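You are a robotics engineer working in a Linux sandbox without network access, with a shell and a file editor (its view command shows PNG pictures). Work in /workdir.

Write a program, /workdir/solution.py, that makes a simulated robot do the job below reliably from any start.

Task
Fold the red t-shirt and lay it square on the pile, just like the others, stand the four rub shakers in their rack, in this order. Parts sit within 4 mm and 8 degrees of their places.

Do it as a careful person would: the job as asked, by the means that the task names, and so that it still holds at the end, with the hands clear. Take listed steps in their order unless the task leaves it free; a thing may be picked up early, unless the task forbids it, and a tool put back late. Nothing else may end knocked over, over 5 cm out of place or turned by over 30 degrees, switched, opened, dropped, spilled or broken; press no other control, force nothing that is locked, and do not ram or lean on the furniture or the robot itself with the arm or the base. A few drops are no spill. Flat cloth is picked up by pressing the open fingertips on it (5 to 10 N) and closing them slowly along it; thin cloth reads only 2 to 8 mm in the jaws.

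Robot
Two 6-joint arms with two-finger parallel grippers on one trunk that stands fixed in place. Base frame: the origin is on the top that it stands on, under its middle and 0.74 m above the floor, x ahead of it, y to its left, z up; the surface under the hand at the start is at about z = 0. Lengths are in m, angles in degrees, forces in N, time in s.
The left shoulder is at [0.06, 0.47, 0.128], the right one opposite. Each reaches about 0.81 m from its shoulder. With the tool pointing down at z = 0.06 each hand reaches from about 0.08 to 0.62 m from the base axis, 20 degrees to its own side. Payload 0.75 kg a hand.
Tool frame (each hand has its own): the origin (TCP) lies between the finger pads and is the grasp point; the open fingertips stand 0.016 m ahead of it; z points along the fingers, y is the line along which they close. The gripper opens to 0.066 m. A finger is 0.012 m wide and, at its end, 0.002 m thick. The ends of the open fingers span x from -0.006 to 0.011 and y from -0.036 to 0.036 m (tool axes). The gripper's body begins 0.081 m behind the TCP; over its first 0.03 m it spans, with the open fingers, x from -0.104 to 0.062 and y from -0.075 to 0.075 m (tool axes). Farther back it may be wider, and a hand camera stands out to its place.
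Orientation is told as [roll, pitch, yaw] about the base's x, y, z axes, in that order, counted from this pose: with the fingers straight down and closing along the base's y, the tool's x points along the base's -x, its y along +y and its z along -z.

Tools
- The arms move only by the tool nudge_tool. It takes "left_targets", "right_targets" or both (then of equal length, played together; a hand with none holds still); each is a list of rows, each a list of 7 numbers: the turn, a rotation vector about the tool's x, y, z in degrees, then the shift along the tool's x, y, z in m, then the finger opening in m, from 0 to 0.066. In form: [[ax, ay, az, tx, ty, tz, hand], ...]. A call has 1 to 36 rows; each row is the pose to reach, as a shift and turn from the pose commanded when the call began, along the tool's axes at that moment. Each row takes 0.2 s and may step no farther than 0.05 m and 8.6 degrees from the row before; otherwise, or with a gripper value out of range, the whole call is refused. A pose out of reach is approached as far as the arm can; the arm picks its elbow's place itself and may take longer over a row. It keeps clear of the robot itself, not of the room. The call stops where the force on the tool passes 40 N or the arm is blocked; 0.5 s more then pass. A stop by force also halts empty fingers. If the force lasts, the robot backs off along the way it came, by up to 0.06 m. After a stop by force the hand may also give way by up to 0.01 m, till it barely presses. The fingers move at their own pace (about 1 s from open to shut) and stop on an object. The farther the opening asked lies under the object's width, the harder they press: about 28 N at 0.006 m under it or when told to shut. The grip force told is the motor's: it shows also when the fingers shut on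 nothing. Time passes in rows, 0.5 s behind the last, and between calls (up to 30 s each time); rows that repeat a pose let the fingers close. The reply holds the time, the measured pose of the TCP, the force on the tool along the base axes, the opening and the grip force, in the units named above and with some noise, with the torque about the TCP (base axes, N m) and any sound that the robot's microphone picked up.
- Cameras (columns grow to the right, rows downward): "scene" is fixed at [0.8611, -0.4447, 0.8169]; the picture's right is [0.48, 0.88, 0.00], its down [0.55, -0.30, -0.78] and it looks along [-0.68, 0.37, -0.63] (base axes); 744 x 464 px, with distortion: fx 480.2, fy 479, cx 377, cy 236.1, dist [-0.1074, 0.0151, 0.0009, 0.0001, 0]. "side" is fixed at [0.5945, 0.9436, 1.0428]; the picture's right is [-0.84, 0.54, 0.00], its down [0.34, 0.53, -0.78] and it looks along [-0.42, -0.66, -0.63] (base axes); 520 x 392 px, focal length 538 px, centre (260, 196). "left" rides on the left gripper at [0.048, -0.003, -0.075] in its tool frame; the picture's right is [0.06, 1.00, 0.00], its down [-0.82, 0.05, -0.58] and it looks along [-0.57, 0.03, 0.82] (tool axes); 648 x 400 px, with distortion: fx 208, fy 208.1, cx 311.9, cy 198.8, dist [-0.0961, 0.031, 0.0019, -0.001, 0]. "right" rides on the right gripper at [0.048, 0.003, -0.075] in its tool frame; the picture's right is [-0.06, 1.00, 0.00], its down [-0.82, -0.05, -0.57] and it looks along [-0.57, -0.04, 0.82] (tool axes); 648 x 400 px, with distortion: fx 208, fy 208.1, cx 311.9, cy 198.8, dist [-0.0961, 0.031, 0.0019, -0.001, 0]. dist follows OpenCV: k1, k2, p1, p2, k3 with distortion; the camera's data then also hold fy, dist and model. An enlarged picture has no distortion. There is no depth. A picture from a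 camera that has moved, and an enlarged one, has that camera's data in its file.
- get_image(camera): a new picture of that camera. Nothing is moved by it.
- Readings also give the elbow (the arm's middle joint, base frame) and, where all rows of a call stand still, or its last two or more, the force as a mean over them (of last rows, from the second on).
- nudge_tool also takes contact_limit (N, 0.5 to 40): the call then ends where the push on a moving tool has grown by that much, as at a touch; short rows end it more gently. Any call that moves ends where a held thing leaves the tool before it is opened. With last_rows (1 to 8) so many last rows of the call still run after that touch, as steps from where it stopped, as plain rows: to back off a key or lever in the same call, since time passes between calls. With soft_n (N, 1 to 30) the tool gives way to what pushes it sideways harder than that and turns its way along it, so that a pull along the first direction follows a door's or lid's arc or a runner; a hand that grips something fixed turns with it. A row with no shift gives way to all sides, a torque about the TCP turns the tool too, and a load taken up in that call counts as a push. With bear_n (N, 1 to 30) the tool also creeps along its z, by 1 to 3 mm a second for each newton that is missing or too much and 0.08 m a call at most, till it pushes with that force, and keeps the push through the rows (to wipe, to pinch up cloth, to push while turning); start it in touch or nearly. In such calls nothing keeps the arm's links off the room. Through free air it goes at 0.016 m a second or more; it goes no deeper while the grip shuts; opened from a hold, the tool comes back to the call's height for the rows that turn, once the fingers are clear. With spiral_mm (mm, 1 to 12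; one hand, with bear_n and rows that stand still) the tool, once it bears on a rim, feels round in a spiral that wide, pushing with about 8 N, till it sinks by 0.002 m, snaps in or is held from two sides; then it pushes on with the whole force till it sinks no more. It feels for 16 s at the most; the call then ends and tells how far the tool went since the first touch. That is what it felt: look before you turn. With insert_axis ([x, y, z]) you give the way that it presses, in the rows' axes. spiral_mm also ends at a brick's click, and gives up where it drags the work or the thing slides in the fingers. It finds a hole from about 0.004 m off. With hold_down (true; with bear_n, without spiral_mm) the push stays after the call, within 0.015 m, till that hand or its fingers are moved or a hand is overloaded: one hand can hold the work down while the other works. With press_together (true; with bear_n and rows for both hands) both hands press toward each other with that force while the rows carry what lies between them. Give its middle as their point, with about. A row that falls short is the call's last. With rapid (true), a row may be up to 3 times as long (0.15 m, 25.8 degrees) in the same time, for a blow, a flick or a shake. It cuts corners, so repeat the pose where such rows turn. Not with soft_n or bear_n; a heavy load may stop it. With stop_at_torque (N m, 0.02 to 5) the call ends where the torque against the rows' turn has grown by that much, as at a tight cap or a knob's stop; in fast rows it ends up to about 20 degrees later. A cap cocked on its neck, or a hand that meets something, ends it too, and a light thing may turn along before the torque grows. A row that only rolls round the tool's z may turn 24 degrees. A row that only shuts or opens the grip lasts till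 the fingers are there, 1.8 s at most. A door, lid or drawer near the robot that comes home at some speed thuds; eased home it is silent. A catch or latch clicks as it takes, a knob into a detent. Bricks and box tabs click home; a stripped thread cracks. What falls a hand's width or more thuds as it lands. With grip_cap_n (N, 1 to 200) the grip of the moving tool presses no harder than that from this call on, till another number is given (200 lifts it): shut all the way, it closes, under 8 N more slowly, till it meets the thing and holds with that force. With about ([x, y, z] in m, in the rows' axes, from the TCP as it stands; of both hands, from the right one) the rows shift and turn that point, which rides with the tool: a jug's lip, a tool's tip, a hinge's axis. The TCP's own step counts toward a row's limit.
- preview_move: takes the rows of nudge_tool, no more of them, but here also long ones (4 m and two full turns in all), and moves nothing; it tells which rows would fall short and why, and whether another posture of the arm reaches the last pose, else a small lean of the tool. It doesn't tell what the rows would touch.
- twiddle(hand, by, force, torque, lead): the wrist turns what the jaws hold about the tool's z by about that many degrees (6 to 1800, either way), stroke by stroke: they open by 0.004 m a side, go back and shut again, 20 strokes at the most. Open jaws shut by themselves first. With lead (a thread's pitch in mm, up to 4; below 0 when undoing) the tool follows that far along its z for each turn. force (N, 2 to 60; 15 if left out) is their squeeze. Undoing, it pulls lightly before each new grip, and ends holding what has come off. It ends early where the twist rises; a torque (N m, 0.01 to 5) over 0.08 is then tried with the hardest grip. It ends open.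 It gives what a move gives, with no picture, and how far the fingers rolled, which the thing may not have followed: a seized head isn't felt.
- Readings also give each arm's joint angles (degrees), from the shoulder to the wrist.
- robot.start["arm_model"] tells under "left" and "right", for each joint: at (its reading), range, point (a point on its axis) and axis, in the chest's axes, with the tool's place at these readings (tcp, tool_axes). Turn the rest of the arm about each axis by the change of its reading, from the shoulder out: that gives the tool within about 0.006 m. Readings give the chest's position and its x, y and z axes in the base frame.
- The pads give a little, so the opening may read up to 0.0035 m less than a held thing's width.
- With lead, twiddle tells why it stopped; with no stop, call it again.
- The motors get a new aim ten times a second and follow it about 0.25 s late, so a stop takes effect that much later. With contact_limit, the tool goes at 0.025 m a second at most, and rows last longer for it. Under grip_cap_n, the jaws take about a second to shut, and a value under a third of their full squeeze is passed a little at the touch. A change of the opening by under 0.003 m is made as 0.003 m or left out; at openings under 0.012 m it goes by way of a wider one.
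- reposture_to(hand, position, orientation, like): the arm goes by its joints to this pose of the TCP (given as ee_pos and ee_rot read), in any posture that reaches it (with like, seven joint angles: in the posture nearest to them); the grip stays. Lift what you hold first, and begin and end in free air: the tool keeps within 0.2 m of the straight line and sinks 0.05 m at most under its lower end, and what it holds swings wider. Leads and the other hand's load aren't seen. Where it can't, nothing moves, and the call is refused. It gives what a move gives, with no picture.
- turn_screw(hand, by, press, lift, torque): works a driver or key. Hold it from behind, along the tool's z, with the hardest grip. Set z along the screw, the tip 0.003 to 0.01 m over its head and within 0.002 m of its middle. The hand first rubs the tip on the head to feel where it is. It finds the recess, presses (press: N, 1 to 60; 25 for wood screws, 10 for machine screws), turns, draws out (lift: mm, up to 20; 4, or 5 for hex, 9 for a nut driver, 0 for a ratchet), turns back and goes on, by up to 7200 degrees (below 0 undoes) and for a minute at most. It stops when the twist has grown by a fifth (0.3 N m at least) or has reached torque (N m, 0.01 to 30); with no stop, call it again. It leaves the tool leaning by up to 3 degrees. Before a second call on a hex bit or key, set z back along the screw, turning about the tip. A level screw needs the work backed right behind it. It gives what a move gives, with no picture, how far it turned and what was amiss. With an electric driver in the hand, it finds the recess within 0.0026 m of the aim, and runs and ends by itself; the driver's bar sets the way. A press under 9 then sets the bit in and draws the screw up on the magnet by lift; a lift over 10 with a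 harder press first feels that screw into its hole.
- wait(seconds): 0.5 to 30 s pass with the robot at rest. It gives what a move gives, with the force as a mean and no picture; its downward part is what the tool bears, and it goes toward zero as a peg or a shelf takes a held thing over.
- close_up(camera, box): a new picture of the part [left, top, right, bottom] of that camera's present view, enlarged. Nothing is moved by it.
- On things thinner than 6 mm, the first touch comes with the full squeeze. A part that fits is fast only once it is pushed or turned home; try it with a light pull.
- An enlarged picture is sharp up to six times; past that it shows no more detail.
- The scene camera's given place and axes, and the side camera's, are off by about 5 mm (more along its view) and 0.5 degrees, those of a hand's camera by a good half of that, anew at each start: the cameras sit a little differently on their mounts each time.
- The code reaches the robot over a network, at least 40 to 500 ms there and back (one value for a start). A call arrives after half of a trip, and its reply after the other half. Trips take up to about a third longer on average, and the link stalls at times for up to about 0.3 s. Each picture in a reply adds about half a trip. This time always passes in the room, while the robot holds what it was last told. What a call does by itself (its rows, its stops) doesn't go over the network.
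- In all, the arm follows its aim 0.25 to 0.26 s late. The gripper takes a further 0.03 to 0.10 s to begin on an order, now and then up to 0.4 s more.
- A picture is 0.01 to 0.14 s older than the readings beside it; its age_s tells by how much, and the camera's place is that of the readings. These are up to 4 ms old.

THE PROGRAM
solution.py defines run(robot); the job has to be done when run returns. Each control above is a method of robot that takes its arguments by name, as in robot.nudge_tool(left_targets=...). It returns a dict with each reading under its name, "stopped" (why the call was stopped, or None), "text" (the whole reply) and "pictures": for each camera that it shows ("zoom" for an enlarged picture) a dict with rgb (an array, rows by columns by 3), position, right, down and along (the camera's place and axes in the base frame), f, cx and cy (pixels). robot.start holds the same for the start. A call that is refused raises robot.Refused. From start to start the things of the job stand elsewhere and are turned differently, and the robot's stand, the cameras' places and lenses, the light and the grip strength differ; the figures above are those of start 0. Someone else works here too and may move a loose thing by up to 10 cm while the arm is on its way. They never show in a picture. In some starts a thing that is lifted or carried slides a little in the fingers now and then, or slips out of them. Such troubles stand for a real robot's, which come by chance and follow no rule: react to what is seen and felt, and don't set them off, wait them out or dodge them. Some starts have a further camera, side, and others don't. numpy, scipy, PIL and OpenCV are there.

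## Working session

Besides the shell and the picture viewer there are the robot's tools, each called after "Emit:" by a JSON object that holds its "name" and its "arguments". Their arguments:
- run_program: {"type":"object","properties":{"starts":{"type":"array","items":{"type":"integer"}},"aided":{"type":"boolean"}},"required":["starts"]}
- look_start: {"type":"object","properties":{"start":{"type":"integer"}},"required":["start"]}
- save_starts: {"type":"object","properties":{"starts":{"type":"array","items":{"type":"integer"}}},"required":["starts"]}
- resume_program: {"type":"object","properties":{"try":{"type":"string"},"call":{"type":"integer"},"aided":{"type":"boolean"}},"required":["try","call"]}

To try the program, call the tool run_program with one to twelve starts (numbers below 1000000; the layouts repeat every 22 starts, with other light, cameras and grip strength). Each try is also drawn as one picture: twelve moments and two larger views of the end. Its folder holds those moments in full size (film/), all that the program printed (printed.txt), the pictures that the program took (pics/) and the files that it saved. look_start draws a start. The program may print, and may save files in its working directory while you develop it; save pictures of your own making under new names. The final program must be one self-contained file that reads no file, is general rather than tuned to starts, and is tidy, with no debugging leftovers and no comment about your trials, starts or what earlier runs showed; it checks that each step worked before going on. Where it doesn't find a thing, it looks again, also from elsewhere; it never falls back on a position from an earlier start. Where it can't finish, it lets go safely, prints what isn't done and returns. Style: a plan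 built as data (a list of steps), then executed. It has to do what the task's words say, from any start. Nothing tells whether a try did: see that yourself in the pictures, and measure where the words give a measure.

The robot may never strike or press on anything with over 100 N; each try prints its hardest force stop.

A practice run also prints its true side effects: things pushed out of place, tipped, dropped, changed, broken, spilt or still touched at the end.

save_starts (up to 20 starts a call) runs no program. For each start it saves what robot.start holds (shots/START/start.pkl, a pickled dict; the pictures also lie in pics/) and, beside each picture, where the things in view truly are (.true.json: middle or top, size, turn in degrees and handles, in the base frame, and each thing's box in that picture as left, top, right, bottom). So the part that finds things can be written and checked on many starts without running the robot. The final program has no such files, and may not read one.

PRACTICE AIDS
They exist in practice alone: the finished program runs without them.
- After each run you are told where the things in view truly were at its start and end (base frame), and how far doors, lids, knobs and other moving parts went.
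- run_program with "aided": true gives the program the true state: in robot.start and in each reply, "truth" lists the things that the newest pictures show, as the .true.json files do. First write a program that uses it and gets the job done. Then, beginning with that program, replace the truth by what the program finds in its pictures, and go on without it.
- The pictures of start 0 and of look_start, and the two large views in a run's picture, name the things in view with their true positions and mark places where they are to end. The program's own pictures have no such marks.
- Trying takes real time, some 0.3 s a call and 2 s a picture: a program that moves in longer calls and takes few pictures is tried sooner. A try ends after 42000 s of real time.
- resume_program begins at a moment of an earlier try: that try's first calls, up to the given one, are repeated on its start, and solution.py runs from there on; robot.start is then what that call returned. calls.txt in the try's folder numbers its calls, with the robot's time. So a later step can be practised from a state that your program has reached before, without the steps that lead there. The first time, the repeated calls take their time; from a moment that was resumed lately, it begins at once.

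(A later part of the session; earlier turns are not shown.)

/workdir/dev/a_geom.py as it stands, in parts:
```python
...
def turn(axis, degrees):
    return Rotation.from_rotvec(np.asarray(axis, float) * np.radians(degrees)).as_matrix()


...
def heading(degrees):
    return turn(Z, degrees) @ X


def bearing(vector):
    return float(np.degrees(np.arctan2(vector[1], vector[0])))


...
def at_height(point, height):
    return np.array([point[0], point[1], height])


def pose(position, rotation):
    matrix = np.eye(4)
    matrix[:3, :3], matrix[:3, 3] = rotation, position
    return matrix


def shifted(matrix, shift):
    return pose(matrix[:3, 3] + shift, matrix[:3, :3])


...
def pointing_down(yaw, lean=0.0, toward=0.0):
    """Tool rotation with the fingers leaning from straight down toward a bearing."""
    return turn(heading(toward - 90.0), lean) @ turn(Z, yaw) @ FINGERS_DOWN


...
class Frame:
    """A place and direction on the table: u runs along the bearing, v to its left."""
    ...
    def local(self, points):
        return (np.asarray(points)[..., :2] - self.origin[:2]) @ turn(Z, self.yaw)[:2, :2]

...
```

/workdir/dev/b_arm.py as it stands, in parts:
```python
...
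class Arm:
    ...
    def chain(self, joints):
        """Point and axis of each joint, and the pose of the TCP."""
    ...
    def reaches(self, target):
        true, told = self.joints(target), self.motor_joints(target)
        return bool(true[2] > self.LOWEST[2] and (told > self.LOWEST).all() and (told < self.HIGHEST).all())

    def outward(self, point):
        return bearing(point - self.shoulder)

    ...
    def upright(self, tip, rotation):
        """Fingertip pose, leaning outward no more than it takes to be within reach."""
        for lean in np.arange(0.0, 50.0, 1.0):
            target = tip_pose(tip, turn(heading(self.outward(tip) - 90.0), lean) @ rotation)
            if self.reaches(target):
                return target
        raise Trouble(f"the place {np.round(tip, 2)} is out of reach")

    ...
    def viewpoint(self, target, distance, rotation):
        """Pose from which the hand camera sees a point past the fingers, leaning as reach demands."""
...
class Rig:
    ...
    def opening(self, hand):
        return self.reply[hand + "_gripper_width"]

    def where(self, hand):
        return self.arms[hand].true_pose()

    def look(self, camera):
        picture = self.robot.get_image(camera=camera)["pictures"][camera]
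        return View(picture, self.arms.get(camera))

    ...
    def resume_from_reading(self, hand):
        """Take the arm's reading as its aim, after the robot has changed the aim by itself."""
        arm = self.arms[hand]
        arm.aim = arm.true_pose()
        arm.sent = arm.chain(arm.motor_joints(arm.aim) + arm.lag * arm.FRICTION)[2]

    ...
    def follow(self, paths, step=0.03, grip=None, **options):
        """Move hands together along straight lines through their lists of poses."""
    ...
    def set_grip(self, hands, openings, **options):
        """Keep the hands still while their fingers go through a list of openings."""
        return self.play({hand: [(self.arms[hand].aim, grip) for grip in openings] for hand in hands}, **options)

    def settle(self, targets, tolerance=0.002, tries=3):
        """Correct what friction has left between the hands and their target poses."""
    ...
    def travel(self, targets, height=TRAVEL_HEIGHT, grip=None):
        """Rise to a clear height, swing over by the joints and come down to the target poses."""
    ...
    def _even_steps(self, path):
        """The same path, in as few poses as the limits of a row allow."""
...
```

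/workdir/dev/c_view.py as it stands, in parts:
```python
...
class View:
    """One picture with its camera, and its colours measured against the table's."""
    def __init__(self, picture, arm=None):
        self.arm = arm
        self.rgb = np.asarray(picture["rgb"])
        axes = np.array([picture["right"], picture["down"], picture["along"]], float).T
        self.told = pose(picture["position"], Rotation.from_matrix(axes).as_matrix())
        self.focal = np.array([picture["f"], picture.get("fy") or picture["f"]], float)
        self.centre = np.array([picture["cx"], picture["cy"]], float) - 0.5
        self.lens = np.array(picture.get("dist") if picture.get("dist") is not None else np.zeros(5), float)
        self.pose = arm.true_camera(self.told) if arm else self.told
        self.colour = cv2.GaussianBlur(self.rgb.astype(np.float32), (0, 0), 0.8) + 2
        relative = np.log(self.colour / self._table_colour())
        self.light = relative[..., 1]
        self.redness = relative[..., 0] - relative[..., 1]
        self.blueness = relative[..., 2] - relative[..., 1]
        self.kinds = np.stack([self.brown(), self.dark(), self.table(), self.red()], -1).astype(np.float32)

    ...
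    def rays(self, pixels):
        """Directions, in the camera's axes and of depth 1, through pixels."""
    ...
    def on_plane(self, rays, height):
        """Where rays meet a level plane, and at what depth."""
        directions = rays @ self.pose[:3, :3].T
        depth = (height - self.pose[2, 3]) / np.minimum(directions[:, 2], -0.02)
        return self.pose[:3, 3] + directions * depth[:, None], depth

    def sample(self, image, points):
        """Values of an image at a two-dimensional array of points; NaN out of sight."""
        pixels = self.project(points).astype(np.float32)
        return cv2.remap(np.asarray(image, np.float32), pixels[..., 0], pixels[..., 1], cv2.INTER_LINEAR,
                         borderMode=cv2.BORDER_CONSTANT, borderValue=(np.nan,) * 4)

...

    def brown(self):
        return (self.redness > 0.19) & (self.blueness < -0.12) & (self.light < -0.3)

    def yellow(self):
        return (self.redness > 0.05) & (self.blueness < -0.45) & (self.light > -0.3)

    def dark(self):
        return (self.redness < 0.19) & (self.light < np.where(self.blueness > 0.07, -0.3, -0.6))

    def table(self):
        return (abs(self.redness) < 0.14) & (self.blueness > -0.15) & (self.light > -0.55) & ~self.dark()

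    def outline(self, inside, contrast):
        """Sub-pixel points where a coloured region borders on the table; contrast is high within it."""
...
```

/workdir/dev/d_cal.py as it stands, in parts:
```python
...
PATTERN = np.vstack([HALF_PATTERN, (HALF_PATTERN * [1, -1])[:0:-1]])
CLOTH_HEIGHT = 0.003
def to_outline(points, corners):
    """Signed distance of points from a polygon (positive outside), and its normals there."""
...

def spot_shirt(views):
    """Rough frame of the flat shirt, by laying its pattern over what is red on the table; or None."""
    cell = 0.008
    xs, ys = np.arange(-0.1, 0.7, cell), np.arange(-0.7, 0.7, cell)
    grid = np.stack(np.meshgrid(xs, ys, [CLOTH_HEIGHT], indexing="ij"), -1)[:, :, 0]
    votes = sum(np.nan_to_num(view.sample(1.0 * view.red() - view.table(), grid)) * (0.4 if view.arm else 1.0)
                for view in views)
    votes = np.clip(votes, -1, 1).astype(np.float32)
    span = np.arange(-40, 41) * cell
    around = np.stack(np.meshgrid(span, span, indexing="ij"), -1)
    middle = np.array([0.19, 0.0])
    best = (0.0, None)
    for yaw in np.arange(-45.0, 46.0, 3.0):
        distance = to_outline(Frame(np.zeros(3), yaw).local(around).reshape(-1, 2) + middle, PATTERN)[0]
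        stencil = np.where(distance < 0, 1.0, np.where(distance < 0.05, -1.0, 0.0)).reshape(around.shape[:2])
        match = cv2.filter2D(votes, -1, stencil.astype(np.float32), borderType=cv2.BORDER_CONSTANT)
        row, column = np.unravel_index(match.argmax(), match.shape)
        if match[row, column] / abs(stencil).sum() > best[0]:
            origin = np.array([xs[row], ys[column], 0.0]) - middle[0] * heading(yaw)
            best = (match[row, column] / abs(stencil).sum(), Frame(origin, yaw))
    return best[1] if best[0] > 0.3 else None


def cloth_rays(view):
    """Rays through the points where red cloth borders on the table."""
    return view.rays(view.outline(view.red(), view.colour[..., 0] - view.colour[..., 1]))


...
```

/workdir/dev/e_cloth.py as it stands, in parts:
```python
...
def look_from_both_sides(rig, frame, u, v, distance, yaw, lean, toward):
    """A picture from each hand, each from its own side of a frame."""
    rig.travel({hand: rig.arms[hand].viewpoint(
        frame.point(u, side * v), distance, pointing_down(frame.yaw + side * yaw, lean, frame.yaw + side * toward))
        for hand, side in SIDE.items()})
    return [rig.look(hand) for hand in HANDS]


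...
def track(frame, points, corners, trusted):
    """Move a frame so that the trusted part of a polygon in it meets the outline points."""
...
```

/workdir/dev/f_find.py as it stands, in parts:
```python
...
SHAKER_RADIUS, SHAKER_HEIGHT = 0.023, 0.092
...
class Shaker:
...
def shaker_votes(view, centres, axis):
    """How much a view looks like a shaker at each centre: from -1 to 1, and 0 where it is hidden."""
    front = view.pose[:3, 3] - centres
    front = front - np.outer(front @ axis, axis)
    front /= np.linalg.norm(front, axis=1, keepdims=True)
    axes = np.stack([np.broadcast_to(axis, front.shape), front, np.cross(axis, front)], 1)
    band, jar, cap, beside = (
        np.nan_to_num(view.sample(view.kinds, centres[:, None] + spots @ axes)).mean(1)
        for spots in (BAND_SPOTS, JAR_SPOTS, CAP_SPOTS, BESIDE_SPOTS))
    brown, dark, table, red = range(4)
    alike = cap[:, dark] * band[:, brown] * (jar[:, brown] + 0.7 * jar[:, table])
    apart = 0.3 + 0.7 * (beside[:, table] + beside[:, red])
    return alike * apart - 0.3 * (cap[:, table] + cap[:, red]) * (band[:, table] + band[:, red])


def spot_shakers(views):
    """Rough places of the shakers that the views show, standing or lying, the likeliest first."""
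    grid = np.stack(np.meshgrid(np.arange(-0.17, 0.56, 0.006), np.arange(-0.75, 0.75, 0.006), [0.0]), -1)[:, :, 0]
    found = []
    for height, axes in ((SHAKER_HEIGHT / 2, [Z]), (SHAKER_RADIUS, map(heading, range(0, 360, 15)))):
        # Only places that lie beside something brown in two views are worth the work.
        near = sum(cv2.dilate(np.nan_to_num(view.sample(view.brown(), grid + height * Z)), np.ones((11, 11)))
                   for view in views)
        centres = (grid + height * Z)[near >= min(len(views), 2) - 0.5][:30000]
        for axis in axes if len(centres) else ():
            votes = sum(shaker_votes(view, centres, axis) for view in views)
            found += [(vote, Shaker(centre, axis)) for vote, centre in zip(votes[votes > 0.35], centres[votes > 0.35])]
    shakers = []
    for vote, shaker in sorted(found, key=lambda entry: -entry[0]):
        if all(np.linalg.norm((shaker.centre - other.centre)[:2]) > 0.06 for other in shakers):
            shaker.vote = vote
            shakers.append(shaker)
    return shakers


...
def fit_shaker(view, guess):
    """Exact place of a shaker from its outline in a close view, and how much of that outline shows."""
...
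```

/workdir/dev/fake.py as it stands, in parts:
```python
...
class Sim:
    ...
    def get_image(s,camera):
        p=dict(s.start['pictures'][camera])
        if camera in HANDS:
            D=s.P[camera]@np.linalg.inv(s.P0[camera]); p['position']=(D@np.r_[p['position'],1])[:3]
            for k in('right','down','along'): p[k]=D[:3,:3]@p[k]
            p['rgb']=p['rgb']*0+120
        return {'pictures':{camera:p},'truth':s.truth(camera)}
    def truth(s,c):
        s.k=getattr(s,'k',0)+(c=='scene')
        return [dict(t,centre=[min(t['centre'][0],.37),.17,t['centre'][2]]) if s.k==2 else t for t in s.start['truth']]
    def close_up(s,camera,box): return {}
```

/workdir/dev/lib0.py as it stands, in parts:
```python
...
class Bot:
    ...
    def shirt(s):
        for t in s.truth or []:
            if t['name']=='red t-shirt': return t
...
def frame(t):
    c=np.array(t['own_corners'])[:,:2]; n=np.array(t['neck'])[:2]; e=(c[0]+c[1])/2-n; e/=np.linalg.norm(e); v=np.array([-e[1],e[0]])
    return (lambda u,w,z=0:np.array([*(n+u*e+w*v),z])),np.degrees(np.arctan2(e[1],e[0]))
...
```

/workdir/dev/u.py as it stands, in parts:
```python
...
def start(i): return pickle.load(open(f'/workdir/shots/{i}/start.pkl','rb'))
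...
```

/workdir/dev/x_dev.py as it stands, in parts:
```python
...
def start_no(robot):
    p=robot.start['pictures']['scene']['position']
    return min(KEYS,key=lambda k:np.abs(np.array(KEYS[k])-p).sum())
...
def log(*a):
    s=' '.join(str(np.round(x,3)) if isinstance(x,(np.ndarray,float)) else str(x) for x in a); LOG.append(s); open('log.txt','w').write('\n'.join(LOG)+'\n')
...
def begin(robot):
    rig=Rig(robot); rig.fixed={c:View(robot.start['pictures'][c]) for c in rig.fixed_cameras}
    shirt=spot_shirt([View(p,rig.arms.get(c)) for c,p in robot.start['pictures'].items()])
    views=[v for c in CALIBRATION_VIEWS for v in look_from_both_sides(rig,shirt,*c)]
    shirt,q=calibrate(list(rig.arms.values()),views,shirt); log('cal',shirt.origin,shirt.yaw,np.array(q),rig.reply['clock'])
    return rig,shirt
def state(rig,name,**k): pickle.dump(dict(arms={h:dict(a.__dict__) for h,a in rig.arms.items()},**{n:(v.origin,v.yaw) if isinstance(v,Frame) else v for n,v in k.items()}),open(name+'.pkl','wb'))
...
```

View /tmp/a.png

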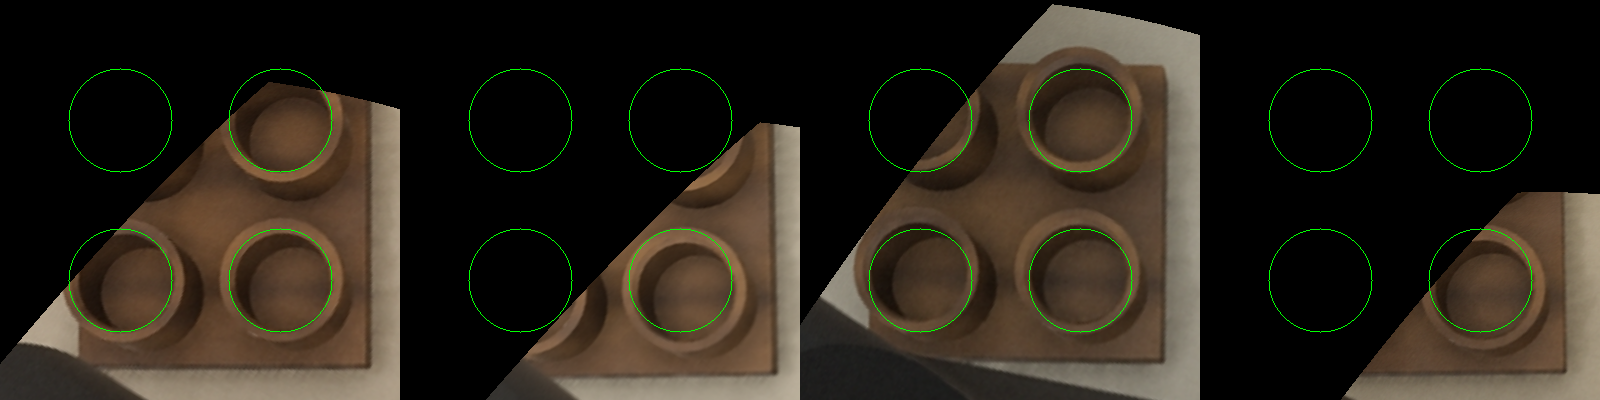

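```bash
cd /workdir/dev; python3 - <<'E'
s=open('c_view.py').read()
s=s.replace('''    def brown(self):
        return (self.redness > 0.19) & (self.blueness < -0.12) & (self.light < -0.3)
''','''    def brown(self):
        return (self.redness > 0.12) & (self.blueness < -0.05 - 0.13 * self.redness) & (self.light < -0.35)

    def orange(self):
        return self.brown() & (self.redness > 0.31)
''').replace("return (self.redness < 0.19) & (self.light < np.where","return (self.redness < 0.14) & (self.light < np.where").replace("np.stack([self.brown(), self.dark()","np.stack([self.orange(), self.dark()")
open('c_view.py','w').write(s)
s=open('f_find.py').read()
s=s.replace("brown, dark, table, red = range(4)","orange, dark, table, red = range(4)").replace("band[:, brown] * (jar[:, brown]","band[:, orange] * (jar[:, orange]").replace("view.sample(view.brown(), grid","view.sample(view.orange(), grid").replace("something brown","something orange")
open('f_find.py','w').write(s)
s=open('d_cal.py').read()
a=s.index('def spot_shirt'); b=s.index('def cloth_rays')
s=s[:a]+'''def rectangle(length, width):
    return np.array([(-1, -1), (-1, 1), (1, 1), (1, -1)]) * [length / 2, width / 2]


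def spot(views, colour, corners, height, wanted=lambda points: 1.0):
    """Rough frame of a flat thing, by laying its outline over what has its colour; or None."""
    cell = 0.008
    xs, ys = np.arange(-0.1, 0.7, cell), np.arange(-0.7, 0.7, cell)
    grid = np.stack(np.meshgrid(xs, ys, [height], indexing="ij"), -1)[:, :, 0]
    votes = sum(np.nan_to_num(view.sample(1.0 * colour(view) - view.table(), grid)) * (0.4 if view.arm else 1.0)
                for view in views)
    votes = (np.clip(votes, -1, 1) * wanted(grid)).astype(np.float32)
    span = np.arange(-40, 41) * cell
    around = np.stack(np.meshgrid(span, span, indexing="ij"), -1)
    middle = (corners.min(0) + corners.max(0)) / 2
    best = (0.0, None)
    for yaw in np.arange(-45.0, 46.0, 3.0):
        distance = to_outline(Frame(np.zeros(3), yaw).local(around).reshape(-1, 2) + middle, corners)[0]
        stencil = np.where(distance < 0, 1.0, np.where(distance < 0.04, -1.0, 0.0)).reshape(around.shape[:2])
        match = cv2.filter2D(votes, -1, stencil.astype(np.float32), borderType=cv2.BORDER_CONSTANT)
        row, column = np.unravel_index(match.argmax(), match.shape)
        if match[row, column] / abs(stencil).sum() > best[0]:
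            origin = Frame(grid[row, column], yaw).point(*-middle)
            best = (match[row, column] / abs(stencil).sum(), Frame(origin, yaw))
    return best[1] if best[0] > 0.3 else None


def spot_shirt(views):
    return spot(views, View.red, PATTERN, CLOTH_HEIGHT)


'''+s[b:]
open('d_cal.py','w').write(s)
E
cat > g_shake.py <<'E'


# ---------------------------------------------------------------- handling shakers

GRIP_HEIGHT = 0.066        # of the TCP over a shaker's foot
RACK_OUTLINE = rectangle(0.156, 0.156)
RACK_FLOOR, RACK_TOP = 0.008, 0.028
RINGS = rectangle(0.084, 0.084)
# Points that bound the open hand, in the tool's frame.
HAND_POINTS = np.array([(x, side * y, z) for side in (-1, 1) for x, y, z in (
    (0, 0.036, 0.016), (0, 0.044, -0.01), (0, 0.058, -0.045), (0, 0.075, -0.081), (0.04, 0.075, -0.081),
    (0.07, 0.02, -0.07), (-0.104, 0.03, -0.081), (-0.05, 0.03, -0.081))])


def clearance(target, obstacles):
    """Room between the open hand and the table or the obstacles, which are rows of x, y, radius and top."""
    points = HAND_POINTS @ target[:3, :3].T + target[:3, 3]
    beside = np.linalg.norm(points[:, None, :2] - obstacles[:, :2], axis=2) - obstacles[:, 2]
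    return min(np.maximum(beside, points[:, 2:] - obstacles[:, 3]).min(), points[:, 2].min() + 0.01)


def grasp_pose(shaker, roll, lean):
    """Tool pose round a shaker: rolled about its axis, and leaning from it about the line of the fingers."""
    along = np.eye(3) if shaker.stands else turn(Z, bearing(shaker.axis)) @ turn(Y, 90)
    return pose(shaker.centre + (GRIP_HEIGHT - SHAKER_HEIGHT / 2) * shaker.axis,
                along @ pointing_down(roll) @ turn(Y, lean))


def roomiest_grasp(arm, shaker, leans, obstacles):
    """The roll and lean within reach that leave the hand the most room; or None."""
    rolls = arm.outward(shaker.centre) + np.arange(-150, 151, 10) if shaker.stands else (0, 180)
    options = []
    for roll in rolls:
        for lean in leans:
            target = grasp_pose(shaker, roll, lean)
            room = clearance(target, obstacles)
            if room > 0.003 and arm.reaches(target) and arm.reaches(shifted(target, 0.065 * Z)):
                strain = 1e-4 * abs(lean) + 0.002 * abs(arm.joints(target)[5])
                options.append((min(room, 0.022) - strain, roll, lean))
    return max(options)[1:] if options else None


def standing_at(foot):
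    return Shaker(foot + SHAKER_HEIGHT / 2 * Z, Z)


def carrying_path(arm, start, end, obstacles):
    """Poses that swing a held shaker round the arm's base, no higher than the things on the way demand."""
    shares = np.linspace(0, 1, 25)
    ends = [place[:3, 3] for place in (start, end)]
    bearings = np.interp(shares, [0, 1], [arm.outward(point) for point in ends])
    distances = np.interp(shares, [0, 1], [arm.distance(point) for point in ends])
    turned = np.linspace(arm.joints(start), arm.joints(end), len(shares))
    path = []
    for joints, angle, distance in zip(turned, bearings, distances):
        point = arm.shoulder + distance * heading(angle)
        low = obstacles[obstacles[:, 3] < 0.12]
        gaps = np.linalg.norm(point[:2] - low[:, :2], axis=1) - low[:, 2]
        foot = max(0.025, (low[:, 3] + 0.018 - 2 * np.maximum(gaps - 0.06, 0)).max())
        rotation = arm.chain(joints)[2]
        rotation = turn(Z, angle - arm.outward(rotation[:3, 3])) @ rotation[:3, :3]
        path.append(pose(at_height(point, GRIP_HEIGHT + foot), rotation))
    return path
E
cat > x6.py <<'E'
SURVEY=((.12,.26,.40,-90,0,0),(.25,.47,.40,0,0,0),(.17,.45,.42,0,30,180),(.36,.35,.45,0,0,0))
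def fixed(rig): return [rig.look(c) for c in rig.fixed_cameras]
def tsh(rig): return [t for t in rig.robot.get_image(camera='scene')['truth'] if t['name']=='rub shaker']
def run(robot):
    n=start_no(robot); tr=robot.start['truth']; rig,shirt=begin(robot); base=Frame(np.zeros(3),0)
    t=[t for t in tr if t['name']=='red t-shirt'][0]; off=shirt.point(.18,0)-at_height(t['centre'],0); state(rig,'s0',off=off,shirt=shirt)
    views=[v for c in SURVEY for v in look_from_both_sides(rig,base,*c)]+list(rig.fixed.values())
    T=np.array([t['centre'] for t in tr if t['name']=='rub shaker'])+off
    S=spot_shakers(views); log(n,[(round(float(s.vote),1),int(s.stands),int(1000*np.linalg.norm((T-s.centre)[:,:2],axis=1).min())) for s in S[:7]])
    S=[Shaker(c,Z) for c in T]; R=rig.arms['right']
    t=[t for t in tr if t['name']=='display rack'][0]; rack=Frame(at_height(t['centre'],0)+off,0)
    t=max([t for t in tr if t['name'].startswith('folded')],key=lambda t:t['centre'][2]); pile=at_height(t['centre'],0)
    def see_rack(rack,d,yaw):
        rig.travel({'right':R.viewpoint(rack.point(0,0,.01),d,pointing_down(yaw))}); v=rig.look('right')
        p=v.on_plane(v.rays(v.outline(v.brown(),-v.colour[...,2])),RACK_FLOOR)[0][:,:2]; r=track(rack,p,RACK_OUTLINE,lambda q:abs(q).max(1)<.11); log('rack',(r.origin-at_height(t0,0))*1000,r.yaw); return r
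    t0=[t for t in tr if t['name']=='display rack'][0]['centre']+off
    rig.travel({'left':rig.arms['left'].viewpoint(pile+.06*Z,.36,pointing_down(0))}); rig.look('left')
    see_rack(rack,.40,0); see_rack(rack,.30,45); rack=see_rack(rack,.30,0)
    def obst(*skip): return np.array([(.06,y,r,z) for y in(.47,-.47) for r,z in((.105,.02),(.07,.2))]+[(0,0,.05,1),(*pile[:2],.12,.07),(*rack.origin[:2],.1,.03)]+[(*s.centre[:2],.023,s.centre[2]+.046) for s in S if not any(s is k for k in skip)])
    def move(h,s,foot,ring):
        arm=rig.arms[h]; roll,lean=roomiest_grasp(arm,s,(0,-12,12,-24,24),obst(s))
        for i in range(3):
            hov=shifted(grasp_pose(s,roll,lean),.065*Z); rig.travel({h:hov},height=.17 if i==0 else 0,grip=.066); v=rig.look(h); f,q=fit_shaker(v,s); d=f.centre-s.centre
            log(h,'fit',d*1000,q,round(roll),lean)
            if q<.25: log('LOST'); T=np.array([t['centre'] for t in tsh(rig)])+off; s.centre=T[np.linalg.norm(T-s.centre,axis=1).argmin()]; continue
            s.centre=at_height(f.centre,.046)
            if np.linalg.norm(d[:2])<.008: break
        G=grasp_pose(s,roll,lean); ok=rig.follow({h:[shifted(G,.045*Z),G]},step=.015); rig.settle({h:G},.0015); rig.look(h)
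        rig.set_grip([h],[0]); log('grip',ok,rig.opening(h),(rig.where(h)[:3,3]-G[:3,3])*1000)
        goal=standing_at(foot); roll,lean=roomiest_grasp(arm,goal,(lean,),obst(s)); E=grasp_pose(goal,roll,lean); A=shifted(E,(.032 if ring else .02)*Z)
        P=carrying_path(arm,G,E,obst(s)); ok=rig.follow({h:rig._even_steps([G]+P+[A])},step=.03); rig.settle({h:A},.0015); rig.look(h); log('carried',ok,rig.reply['stopped'],rig.opening(h))
        ax=(-E[2,:3]).tolist()
        if not ring: rig.follow({h:[shifted(E,.005*Z)]},step=.01)
        rig.set_grip([h],[0]*(12 if ring else 3),bear_n=6,insert_axis=ax); d=rig.where(h)[:3,3]-E[:3,3]; log('down',d*1000,rig.reply['stopped'])
        if ring and d[2]>.008: rig.set_grip([h],[0]*12,bear_n=10,insert_axis=ax,spiral_mm=7); d=rig.where(h)[:3,3]-E[:3,3]; log('spiral',d*1000,rig.reply['text'][:300])
        rig.resume_from_reading(h); rig.set_grip([h],[.066]); rig.follow({h:[shifted(rig.where(h),.07*Z)]},step=.02); s.centre=goal.centre
        f,q=fit_shaker(rig.look(h),goal); log('placed',(f.centre-goal.centre)*1000,q,rig.reply['clock'])
    rings=[rack.point(*r,RACK_FLOOR) for r in RINGS[[3,0,2,1]]]
    for s in sorted(S,key=lambda s:s.centre[1]):
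        if s.centre[1]>0:
            move('left',s,np.array([.25,-.02,.003]),False); rig.travel({'left':rig.arms['left'].upright(np.array([.3,.3,.25]),pointing_down(0))})
        move('right',s,rings.pop(0),True); see_rack(rack,.36,0)
    fixed(rig); log([(t['centre'],t['tilt']) for t in tsh(rig)])
E
./mk a_geom.py b_arm.py c_view.py d_cal.py e_cloth.py f_find.py g_shake.py x_dev.py x6.py; mkdir -p /tmp/w; cat > t6.py <<'E'
from fake import *
src=open('/workdir/solution.py').read(); os.chdir('/tmp/w')
for i in map(int,sys.argv[1:]):
    g={'__name__':'__main__'}; exec(compile(src,'sol','exec'),g); g['cloth_outline']=lambda v,h:np.array([[.45,-.08],[.46,-.08],[.15,-.14],[.15,.04],[.34,.04],[.34,-.14]]); g['cloth_rays']=lambda v:np.array([[0,0,1.]]); g['track']=lambda f,*a:f; g['fit_shaker']=lambda v,s:(s,1)
    g['View'].outline=lambda *a:np.zeros((1,2)); g['spot_shakers']=lambda v:[]
    r=Sim(i); g['run'](r); print(i,r.n,r.rows,'min sep',min(np.linalg.norm((t['left']-t['right'])[:3,3]) for t in r.tr).round(3),[l.split()[-2:] for l in g['LOG'] if ' fit' in l])
E
sed -i 's/if s.k==2 else t/if 0 else t/' fake.py; python3 -W ignore t6.py 1 3 5 6 8 9 12 13 16 20
```

```text
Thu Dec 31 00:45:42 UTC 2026Traceback (most recent call last):
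  File "/workdir/dev/t6.py", line 6, in <module>
    r=Sim(i); g['run'](r); print(i,r.n,r.rows,'min sep',min(np.linalg.norm((t['left']-t['right'])[:3,3]) for t in r.tr).round(3),[l.split()[-2:] for l in g['LOG'] if ' fit' in l])
              ~~~~~~~~^^^
  File "sol", line 860, in run
  File "sol", line 620, in look_from_both_sides
  File "sol", line 224, in viewpoint
Trouble: the place [ 0.17 -0.45  0.  ] cannot be looked at
```

```bash
cd /workdir/dev; sed -i 's/(.17,.45,.42,0,30,180)/(.2,.45,.36,0,20,180)/' x6.py; ./mk a_geom.py b_arm.py c_view.py d_cal.py e_cloth.py f_find.py g_shake.py x_dev.py x6.py; python3 -W ignore t6.py 1 3 5 6 8 9 12 13 16 20
```

```text
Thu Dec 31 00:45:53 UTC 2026
1 98 574 min sep 0.161 [['21', '0'], ['100', '0'], ['-93', '0'], ['67', '0'], ['-20', '12'], ['67', '0']]
3 93 573 min sep 0.161 [['8', '12'], ['68', '0'], ['-44', '0'], ['67', '0'], ['-53', '12'], ['67', '0']]
5 95 559 min sep 0.161 [['20', '0'], ['70', '0'], ['-94', '0'], ['67', '0'], ['-59', '0'], ['67', '0']]
6 96 583 min sep 0.161 [['8', '0'], ['105', '12'], ['-98', '0'], ['67', '0'], ['20', '12'], ['67', '0']]
8 98 577 min sep 0.162 [['-24', '0'], ['31', '0'], ['-62', '0'], ['67', '0'], ['-44', '0'], ['67', '0']]
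9 96 562 min sep 0.16 [['31', '0'], ['71', '0'], ['-41', '0'], ['67', '0'], ['-103', '0'], ['67', '0']]
12 98 584 min sep 0.162 [['18', '0'], ['78', '0'], ['-58', '0'], ['67', '0'], ['-75', '12'], ['67', '0']]
13 96 588 min sep 0.161 [['56', '0'], ['82', '0'], ['-84', '12'], ['67', '0'], ['16', '0'], ['67', '0']]
16 96 578 min sep 0.161 [['-49', '0'], ['77', '0'], ['-91', '0'], ['67', '0'], ['-44', '12'], ['67', '0']]
20 92 596 min sep 0.161 [['99', '0'], ['88', '0'], ['-96', '0'], ['67', '0'], ['-88', '0'], ['67', '0']]
```

Emit:
{"name": "run_program", "arguments": {"starts": [1,3,5,6,8,9,12,13,16,20], "aided": true}}

```text
start 1: the program ran to its end; ended at 290 s after 157 calls; force stops 0; side effects: none; picture: runs/012_start1/film.png
truly, at the start (base frame, m): red t-shirt middle [0.324, 0.044, 0.002], its own corners (two of the hem, then the upper outer ends) [[0.523, 0.202, 0.002], [0.535, -0.099, 0.003], [0.232, -0.19, 0.003], [0.214, 0.27, 0.003]], the middle of its top edge [0.144, 0.037, 0.002], 100% lying open; rub shaker middle [0.223, -0.269, 0.046], turned -161.0 degrees; rub shaker middle [0.029, -0.268, 0.046], turned 38.0 degrees; rub shaker middle [0.206, 0.423, 0.046], turned 98.0 degrees; rub shaker middle [0.054, 0.293, 0.046], turned -101.0 degrees; folded red t-shirt middle [0.391, 0.423, 0.051], turned 106.0 degrees; folded red t-shirt middle [0.398, 0.421, 0.03], turned 108.0 degrees; display rack middle [0.36, -0.295, 0.014], turned 90.0 degrees; folded red t-shirt middle [0.39, 0.424, 0.01], turned 105.0 degrees
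truly, at the end (base frame, m): red t-shirt middle [0.324, 0.044, 0.002], its own corners (two of the hem, then the upper outer ends) [[0.523, 0.202, 0.002], [0.535, -0.099, 0.002], [0.232, -0.19, 0.003], [0.214, 0.27, 0.003]], the middle of its top edge [0.144, 0.037, 0.002], 100% lying open; rub shaker middle [0.397, -0.34, 0.058], turned -162.0 degrees; rub shaker middle [0.317, -0.336, 0.058], turned -33.0 degrees; rub shaker middle [0.335, -0.271, 0.05], turned 50.0 degrees; rub shaker middle [0.399, -0.258, 0.058], turned -111.0 degrees; folded red t-shirt middle [0.391, 0.423, 0.051], turned 106.0 degrees; folded red t-shirt middle [0.398, 0.421, 0.03], turned 108.0 degrees; display rack middle [0.357, -0.297, 0.014], turned 88.0 degrees; folded red t-shirt middle [0.39, 0.424, 0.01], turned 105.0 degrees

start 3: the program ran to its end; ended at 220 s after 153 calls; force stops 0; side effects: none; picture: runs/012_start3/film.png
truly, at the start (base frame, m): red t-shirt middle [0.296, -0.059, 0.002], its own corners (two of the hem, then the upper outer ends) [[0.496, 0.098, 0.002], [0.506, -0.203, 0.002], [0.203, -0.293, 0.003], [0.187, 0.167, 0.003]], the middle of its top edge [0.116, -0.066, 0.002], 100% lying open; rub shaker middle [0.199, -0.448, 0.046], turned -53.0 degrees; rub shaker middle [0.131, -0.28, 0.046], turned -46.0 degrees; rub shaker middle [0.215, 0.248, 0.046], turned 139.0 degrees; rub shaker middle [0.15, 0.346, 0.046], turned -175.0 degrees; display rack middle [0.36, -0.395, 0.014], turned 90.0 degrees; folded red t-shirt middle [0.394, 0.285, 0.051], turned 104.0 degrees; folded red t-shirt middle [0.4, 0.283, 0.03], turned 105.0 degrees; folded red t-shirt middle [0.393, 0.287, 0.01], turned 103.0 degrees
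truly, at the end (base frame, m): red t-shirt middle [0.296, -0.059, 0.002], its own corners (two of the hem, then the upper outer ends) [[0.496, 0.098, 0.002], [0.506, -0.203, 0.002], [0.203, -0.293, 0.002], [0.187, 0.167, 0.002]], the middle of its top edge [0.116, -0.066, 0.002], 100% lying open; rub shaker middle [0.392, -0.438, 0.058], turned -67.0 degrees; rub shaker middle [0.311, -0.426, 0.058], turned -115.0 degrees; rub shaker middle [0.404, -0.359, 0.058], turned 94.0 degrees; rub shaker middle [0.325, -0.348, 0.058], turned 102.0 degrees; folded red t-shirt middle [0.394, 0.285, 0.051], turned 104.0 degrees; folded red t-shirt middle [0.4, 0.283, 0.03], turned 105.0 degrees; folded red t-shirt middle [0.393, 0.287, 0.01], turned 103.0 degrees; display rack middle [0.358, -0.393, 0.014], turned 82.0 degrees

start 5: the program ran to its end; ended at 285 s after 152 calls; force stops 1, the hardest at 42 N; side effects: none; picture: runs/012_start5/film.png
truly, at the start (base frame, m): red t-shirt middle [0.315, 0.046, 0.002], its own corners (two of the hem, then the upper outer ends) [[0.517, 0.201, 0.002], [0.523, -0.1, 0.002], [0.219, -0.187, 0.003], [0.209, 0.274, 0.003]], the middle of its top edge [0.135, 0.042, 0.002], 100% lying open; rub shaker middle [0.155, -0.193, 0.046], turned 143.0 degrees; rub shaker middle [0.222, -0.395, 0.046], turned -79.0 degrees; rub shaker middle [0.045, 0.29, 0.046], turned -48.0 degrees; rub shaker middle [0.154, 0.329, 0.046], turned 112.0 degrees; display rack middle [0.36, -0.295, 0.014], turned 90.0 degrees; folded red t-shirt middle [0.392, 0.378, 0.051], turned 100.0 degrees; folded red t-shirt middle [0.398, 0.376, 0.03], turned 101.0 degrees; folded red t-shirt middle [0.391, 0.38, 0.01], turned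 98.0 degrees
truly, at the end (base frame, m): red t-shirt middle [0.316, 0.046, 0.002], its own corners (two of the hem, then the upper outer ends) [[0.517, 0.201, 0.002], [0.524, -0.1, 0.002], [0.22, -0.187, 0.002], [0.209, 0.273, 0.002]], the middle of its top edge [0.136, 0.041, 0.002], 100% lying open; rub shaker middle [0.315, -0.349, 0.058], turned 99.0 degrees; rub shaker middle [0.397, -0.355, 0.058], turned -86.0 degrees; rub shaker middle [0.37, -0.3, 0.048], turned -48.0 degrees; rub shaker middle [0.324, -0.267, 0.058], turned 82.0 degrees; folded red t-shirt middle [0.392, 0.378, 0.051], turned 100.0 degrees; folded red t-shirt middle [0.398, 0.376, 0.03], turned 101.0 degrees; display rack middle [0.36, -0.311, 0.014], turned 84.0 degrees; folded red t-shirt middle [0.391, 0.38, 0.01], turned 98.0 degrees

start 6: the program ran to its end; ended at 291 s after 161 calls; force stops 0; side effects: none; picture: runs/012_start6/film.png
truly, at the start (base frame, m): red t-shirt middle [0.305, 0.05, 0.002], its own corners (two of the hem, then the upper outer ends) [[0.505, 0.207, 0.002], [0.515, -0.094, 0.003], [0.212, -0.184, 0.003], [0.196, 0.276, 0.003]], the middle of its top edge [0.125, 0.043, 0.002], 100% lying open; rub shaker middle [0.351, -0.422, 0.046], turned 36.0 degrees; rub shaker middle [0.027, -0.323, 0.046], turned -27.0 degrees; rub shaker middle [0.209, 0.529, 0.046], turned 155.0 degrees; rub shaker middle [0.032, 0.225, 0.046], turned -40.0 degrees; display rack middle [0.36, -0.295, 0.014], turned 90.0 degrees; folded red t-shirt middle [0.389, 0.408, 0.051], turned 82.0 degrees; folded red t-shirt middle [0.396, 0.408, 0.03], turned 84.0 degrees; folded red t-shirt middle [0.391, 0.414, 0.01], turned 81.0 degrees
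truly, at the end (base frame, m): red t-shirt middle [0.305, 0.05, 0.002], its own corners (two of the hem, then the upper outer ends) [[0.505, 0.207, 0.002], [0.515, -0.094, 0.003], [0.212, -0.184, 0.003], [0.196, 0.276, 0.003]], the middle of its top edge [0.125, 0.043, 0.002], 100% lying open; rub shaker middle [0.399, -0.346, 0.058], turned 43.0 degrees; rub shaker middle [0.316, -0.338, 0.058], turned -102.0 degrees; rub shaker middle [0.325, -0.258, 0.058], turned 35.0 degrees; rub shaker middle [0.405, -0.267, 0.058], turned -38.0 degrees; folded red t-shirt middle [0.389, 0.408, 0.051], turned 82.0 degrees; folded red t-shirt middle [0.396, 0.408, 0.03], turned 84.0 degrees; display rack middle [0.361, -0.303, 0.014], turned 85.0 degrees; folded red t-shirt middle [0.391, 0.414, 0.01], turned 81.0 degrees

start 8: the program ran to its end; ended at 272 s after 156 calls; force stops 0; side effects: none; picture: runs/012_start8/film.png
truly, at the start (base frame, m): red t-shirt middle [0.305, -0.1, 0.002], its own corners (two of the hem, then the upper outer ends) [[0.505, 0.057, 0.002], [0.515, -0.244, 0.003], [0.212, -0.334, 0.003], [0.196, 0.126, 0.003]], the middle of its top edge [0.125, -0.107, 0.002], 100% lying open; rub shaker middle [0.234, -0.536, 0.046], turned -170.0 degrees; rub shaker middle [0.194, -0.377, 0.046], turned 82.0 degrees; rub shaker middle [0.047, 0.167, 0.046], turned -93.0 degrees; rub shaker middle [0.196, 0.349, 0.046], turned 159.0 degrees; folded red t-shirt middle [0.391, 0.302, 0.051], turned 97.0 degrees; display rack middle [0.36, -0.445, 0.014], turned 90.0 degrees; folded red t-shirt middle [0.397, 0.3, 0.03], turned 98.0 degrees; folded red t-shirt middle [0.39, 0.305, 0.01], turned 96.0 degrees
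truly, at the end (base frame, m): red t-shirt middle [0.305, -0.1, 0.002], its own corners (two of the hem, then the upper outer ends) [[0.505, 0.057, 0.002], [0.515, -0.244, 0.003], [0.211, -0.333, 0.002], [0.196, 0.126, 0.003]], the middle of its top edge [0.125, -0.107, 0.002], 100% lying open; rub shaker middle [0.41, -0.48, 0.058], turned -154.0 degrees; rub shaker middle [0.33, -0.478, 0.058], turned 41.0 degrees; rub shaker middle [0.25, -0.282, 0.025], turned 142.0 degrees; rub shaker middle [0.197, 0.423, 0.023], turned -43.0 degrees; folded red t-shirt middle [0.393, 0.302, 0.051], turned 97.0 degrees; folded red t-shirt middle [0.397, 0.3, 0.03], turned 98.0 degrees; folded red t-shirt middle [0.39, 0.305, 0.01], turned 96.0 degrees; display rack middle [0.371, -0.438, 0.014], turned 88.0 degrees

start 9: the program ran to its end; ended at 231 s after 148 calls; force stops 0; side effects: none; picture: runs/012_start9/film.png
truly, at the start (base frame, m): red t-shirt middle [0.287, 0.048, 0.002], its own corners (two of the hem, then the upper outer ends) [[0.484, 0.209, 0.002], [0.5, -0.091, 0.002], [0.199, -0.188, 0.003], [0.174, 0.272, 0.003]], the middle of its top edge [0.107, 0.038, 0.002], 100% lying open; rub shaker middle [0.239, -0.361, 0.046], turned 12.0 degrees; rub shaker middle [0.135, -0.26, 0.046], turned 161.0 degrees; rub shaker middle [0.024, 0.311, 0.046], turned 152.0 degrees; rub shaker middle [0.326, 0.245, 0.046], turned -52.0 degrees; display rack middle [0.36, -0.295, 0.014], turned 90.0 degrees; folded red t-shirt middle [0.394, 0.425, 0.051], turned 91.0 degrees; folded red t-shirt middle [0.399, 0.424, 0.03], turned 92.0 degrees; folded red t-shirt middle [0.393, 0.43, 0.01], turned 89.0 degrees
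truly, at the end (base frame, m): red t-shirt middle [0.287, 0.048, 0.002], its own corners (two of the hem, then the upper outer ends) [[0.484, 0.209, 0.002], [0.5, -0.091, 0.002], [0.199, -0.188, 0.002], [0.173, 0.272, 0.002]], the middle of its top edge [0.107, 0.038, 0.002], 100% lying open; rub shaker middle [0.389, -0.331, 0.058], turned 3.0 degrees; rub shaker middle [0.309, -0.331, 0.058], turned 118.0 degrees; rub shaker middle [0.308, -0.25, 0.058], turned 162.0 degrees; rub shaker middle [0.386, -0.249, 0.058], turned -113.0 degrees; folded red t-shirt middle [0.394, 0.425, 0.051], turned 91.0 degrees; folded red t-shirt middle [0.399, 0.424, 0.03], turned 92.0 degrees; display rack middle [0.347, -0.29, 0.014], turned 91.0 degrees; folded red t-shirt middle [0.393, 0.43, 0.01], turned 89.0 degrees

start 12: the program ran to its end; ended at 289 s after 162 calls; force stops 0; side effects: none; picture: runs/012_start12/film.png
truly, at the start (base frame, m): red t-shirt middle [0.25, -0.054, 0.002], its own corners (two of the hem, then the upper outer ends) [[0.456, 0.096, 0.002], [0.454, -0.205, 0.003], [0.147, -0.282, 0.003], [0.15, 0.176, 0.003]], the middle of its top edge [0.07, -0.054, 0.002], 100% lying open; rub shaker middle [0.202, -0.437, 0.046], turned 94.0 degrees; rub shaker middle [0.105, -0.219, 0.047], turned -83.0 degrees; rub shaker middle [0.186, 0.236, 0.046], turned 40.0 degrees; rub shaker middle [0.089, 0.309, 0.046], turned 3.0 degrees; display rack middle [0.36, -0.395, 0.014], turned 90.0 degrees; folded red t-shirt middle [0.38, 0.289, 0.051], turned 97.0 degrees; folded red t-shirt middle [0.385, 0.286, 0.03], turned 99.0 degrees; folded red t-shirt middle [0.378, 0.291, 0.01], turned 96.0 degrees
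truly, at the end (base frame, m): red t-shirt middle [0.25, -0.054, 0.002], its own corners (two of the hem, then the upper outer ends) [[0.456, 0.096, 0.002], [0.454, -0.205, 0.002], [0.147, -0.282, 0.002], [0.15, 0.177, 0.003]], the middle of its top edge [0.07, -0.054, 0.002], 100% lying open; rub shaker middle [0.399, -0.44, 0.058], turned 81.0 degrees; rub shaker middle [0.32, -0.428, 0.058], turned -161.0 degrees; rub shaker middle [0.411, -0.36, 0.058], turned 2.0 degrees; rub shaker middle [0.333, -0.35, 0.058], turned -18.0 degrees; folded red t-shirt middle [0.38, 0.289, 0.051], turned 97.0 degrees; folded red t-shirt middle [0.385, 0.286, 0.03], turned 99.0 degrees; folded red t-shirt middle [0.378, 0.291, 0.01], turned 96.0 degrees; display rack middle [0.365, -0.395, 0.014], turned 81.0 degrees

start 13: the program ran to its end; ended at 306 s after 157 calls; force stops 0; side effects: none; picture: runs/012_start13/film.png
truly, at the start (base frame, m): red t-shirt middle [0.305, 0.05, 0.002], its own corners (two of the hem, then the upper outer ends) [[0.505, 0.207, 0.002], [0.515, -0.094, 0.003], [0.212, -0.184, 0.003], [0.196, 0.276, 0.003]], the middle of its top edge [0.125, 0.043, 0.002], 100% lying open; rub shaker middle [0.159, -0.35, 0.046], turned 138.0 degrees; rub shaker middle [0.108, -0.192, 0.046], turned -15.0 degrees; rub shaker middle [0.322, 0.53, 0.046], turned -139.0 degrees; rub shaker middle [0.082, 0.305, 0.046], turned -93.0 degrees; display rack middle [0.36, -0.295, 0.014], turned 90.0 degrees; folded red t-shirt middle [0.401, 0.364, 0.051], turned 91.0 degrees; folded red t-shirt middle [0.407, 0.363, 0.03], turned 92.0 degrees; folded red t-shirt middle [0.4, 0.369, 0.01], turned 89.0 degrees
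truly, at the end (base frame, m): red t-shirt middle [0.305, 0.05, 0.002], its own corners (two of the hem, then the upper outer ends) [[0.505, 0.207, 0.002], [0.515, -0.094, 0.003], [0.212, -0.184, 0.003], [0.196, 0.276, 0.003]], the middle of its top edge [0.125, 0.043, 0.002], 100% lying open; rub shaker middle [0.39, -0.335, 0.058], turned 106.0 degrees; rub shaker middle [0.309, -0.333, 0.058], turned -67.0 degrees; rub shaker middle [0.308, -0.254, 0.058], turned 112.0 degrees; rub shaker middle [0.389, -0.253, 0.058], turned -113.0 degrees; folded red t-shirt middle [0.401, 0.364, 0.051], turned 91.0 degrees; folded red t-shirt middle [0.407, 0.363, 0.03], turned 92.0 degrees; display rack middle [0.349, -0.295, 0.014], turned 90.0 degrees; folded red t-shirt middle [0.4, 0.369, 0.01], turned 89.0 degrees

start 16: the program ran to its end; ended at 272 s after 153 calls; force stops 0; side effects: none; picture: runs/012_start16/film.png
truly, at the start (base frame, m): red t-shirt middle [0.305, -0.05, 0.002], its own corners (two of the hem, then the upper outer ends) [[0.505, 0.108, 0.002], [0.515, -0.194, 0.003], [0.212, -0.284, 0.003], [0.196, 0.176, 0.003]], the middle of its top edge [0.125, -0.056, 0.002], 100% lying open; rub shaker middle [0.397, -0.524, 0.046], turned 91.0 degrees; rub shaker middle [0.113, -0.26, 0.046], turned -47.0 degrees; rub shaker middle [0.061, 0.276, 0.046], turned 166.0 degrees; rub shaker middle [0.179, 0.357, 0.046], turned -170.0 degrees; display rack middle [0.36, -0.395, 0.014], turned 90.0 degrees; folded red t-shirt middle [0.373, 0.321, 0.051], turned 89.0 degrees; folded red t-shirt middle [0.378, 0.321, 0.03], turned 91.0 degrees; folded red t-shirt middle [0.372, 0.327, 0.01], turned 88.0 degrees
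truly, at the end (base frame, m): red t-shirt middle [0.305, -0.05, 0.002], its own corners (two of the hem, then the upper outer ends) [[0.505, 0.108, 0.002], [0.515, -0.194, 0.003], [0.212, -0.284, 0.003], [0.196, 0.177, 0.003]], the middle of its top edge [0.125, -0.056, 0.002], 100% lying open; rub shaker middle [0.395, -0.434, 0.058], turned 147.0 degrees; rub shaker middle [0.315, -0.433, 0.058], turned -115.0 degrees; rub shaker middle [0.395, -0.352, 0.058], turned 160.0 degrees; rub shaker middle [0.315, -0.352, 0.058], turned 133.0 degrees; folded red t-shirt middle [0.373, 0.321, 0.051], turned 89.0 degrees; folded red t-shirt middle [0.378, 0.321, 0.03], turned 91.0 degrees; folded red t-shirt middle [0.372, 0.327, 0.01], turned 88.0 degrees; display rack middle [0.354, -0.393, 0.014], turned 90.0 degrees

start 20: the program ran to its end; ended at 261 s after 152 calls; force stops 0; side effects: none; picture: runs/012_start20/film.png
truly, at the start (base frame, m): red t-shirt middle [0.255, -0.05, 0.002], its own corners (two of the hem, then the upper outer ends) [[0.455, 0.108, 0.002], [0.465, -0.194, 0.003], [0.162, -0.284, 0.003], [0.146, 0.176, 0.003]], the middle of its top edge [0.075, -0.056, 0.002], 100% lying open; rub shaker middle [0.038, -0.332, 0.046], turned 63.0 degrees; rub shaker middle [0.073, -0.253, 0.046], turned -136.0 degrees; rub shaker middle [0.033, 0.16, 0.046], turned -104.0 degrees; rub shaker middle [0.069, 0.27, 0.046], turned -106.0 degrees; display rack middle [0.31, -0.395, 0.014], turned 90.0 degrees; folded red t-shirt middle [0.312, 0.296, 0.051], turned 92.0 degrees; folded red t-shirt middle [0.318, 0.295, 0.03], turned 93.0 degrees; folded red t-shirt middle [0.311, 0.302, 0.01], turned 91.0 degrees
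truly, at the end (base frame, m): red t-shirt middle [0.255, -0.05, 0.002], its own corners (two of the hem, then the upper outer ends) [[0.455, 0.108, 0.002], [0.465, -0.194, 0.003], [0.162, -0.284, 0.003], [0.146, 0.177, 0.003]], the middle of its top edge [0.075, -0.056, 0.002], 100% lying open; rub shaker middle [0.04, -0.335, 0.046], turned 63.0 degrees; rub shaker middle [0.274, -0.44, 0.058], turned 148.0 degrees; rub shaker middle [0.355, -0.359, 0.058], turned -144.0 degrees; rub shaker middle [0.274, -0.357, 0.058], turned -116.0 degrees; folded red t-shirt middle [0.312, 0.296, 0.051], turned 92.0 degrees; folded red t-shirt middle [0.318, 0.295, 0.03], turned 93.0 degrees; folded red t-shirt middle [0.311, 0.302, 0.01], turned 91.0 degrees; display rack middle [0.313, -0.399, 0.014], turned 89.0 degrees
```

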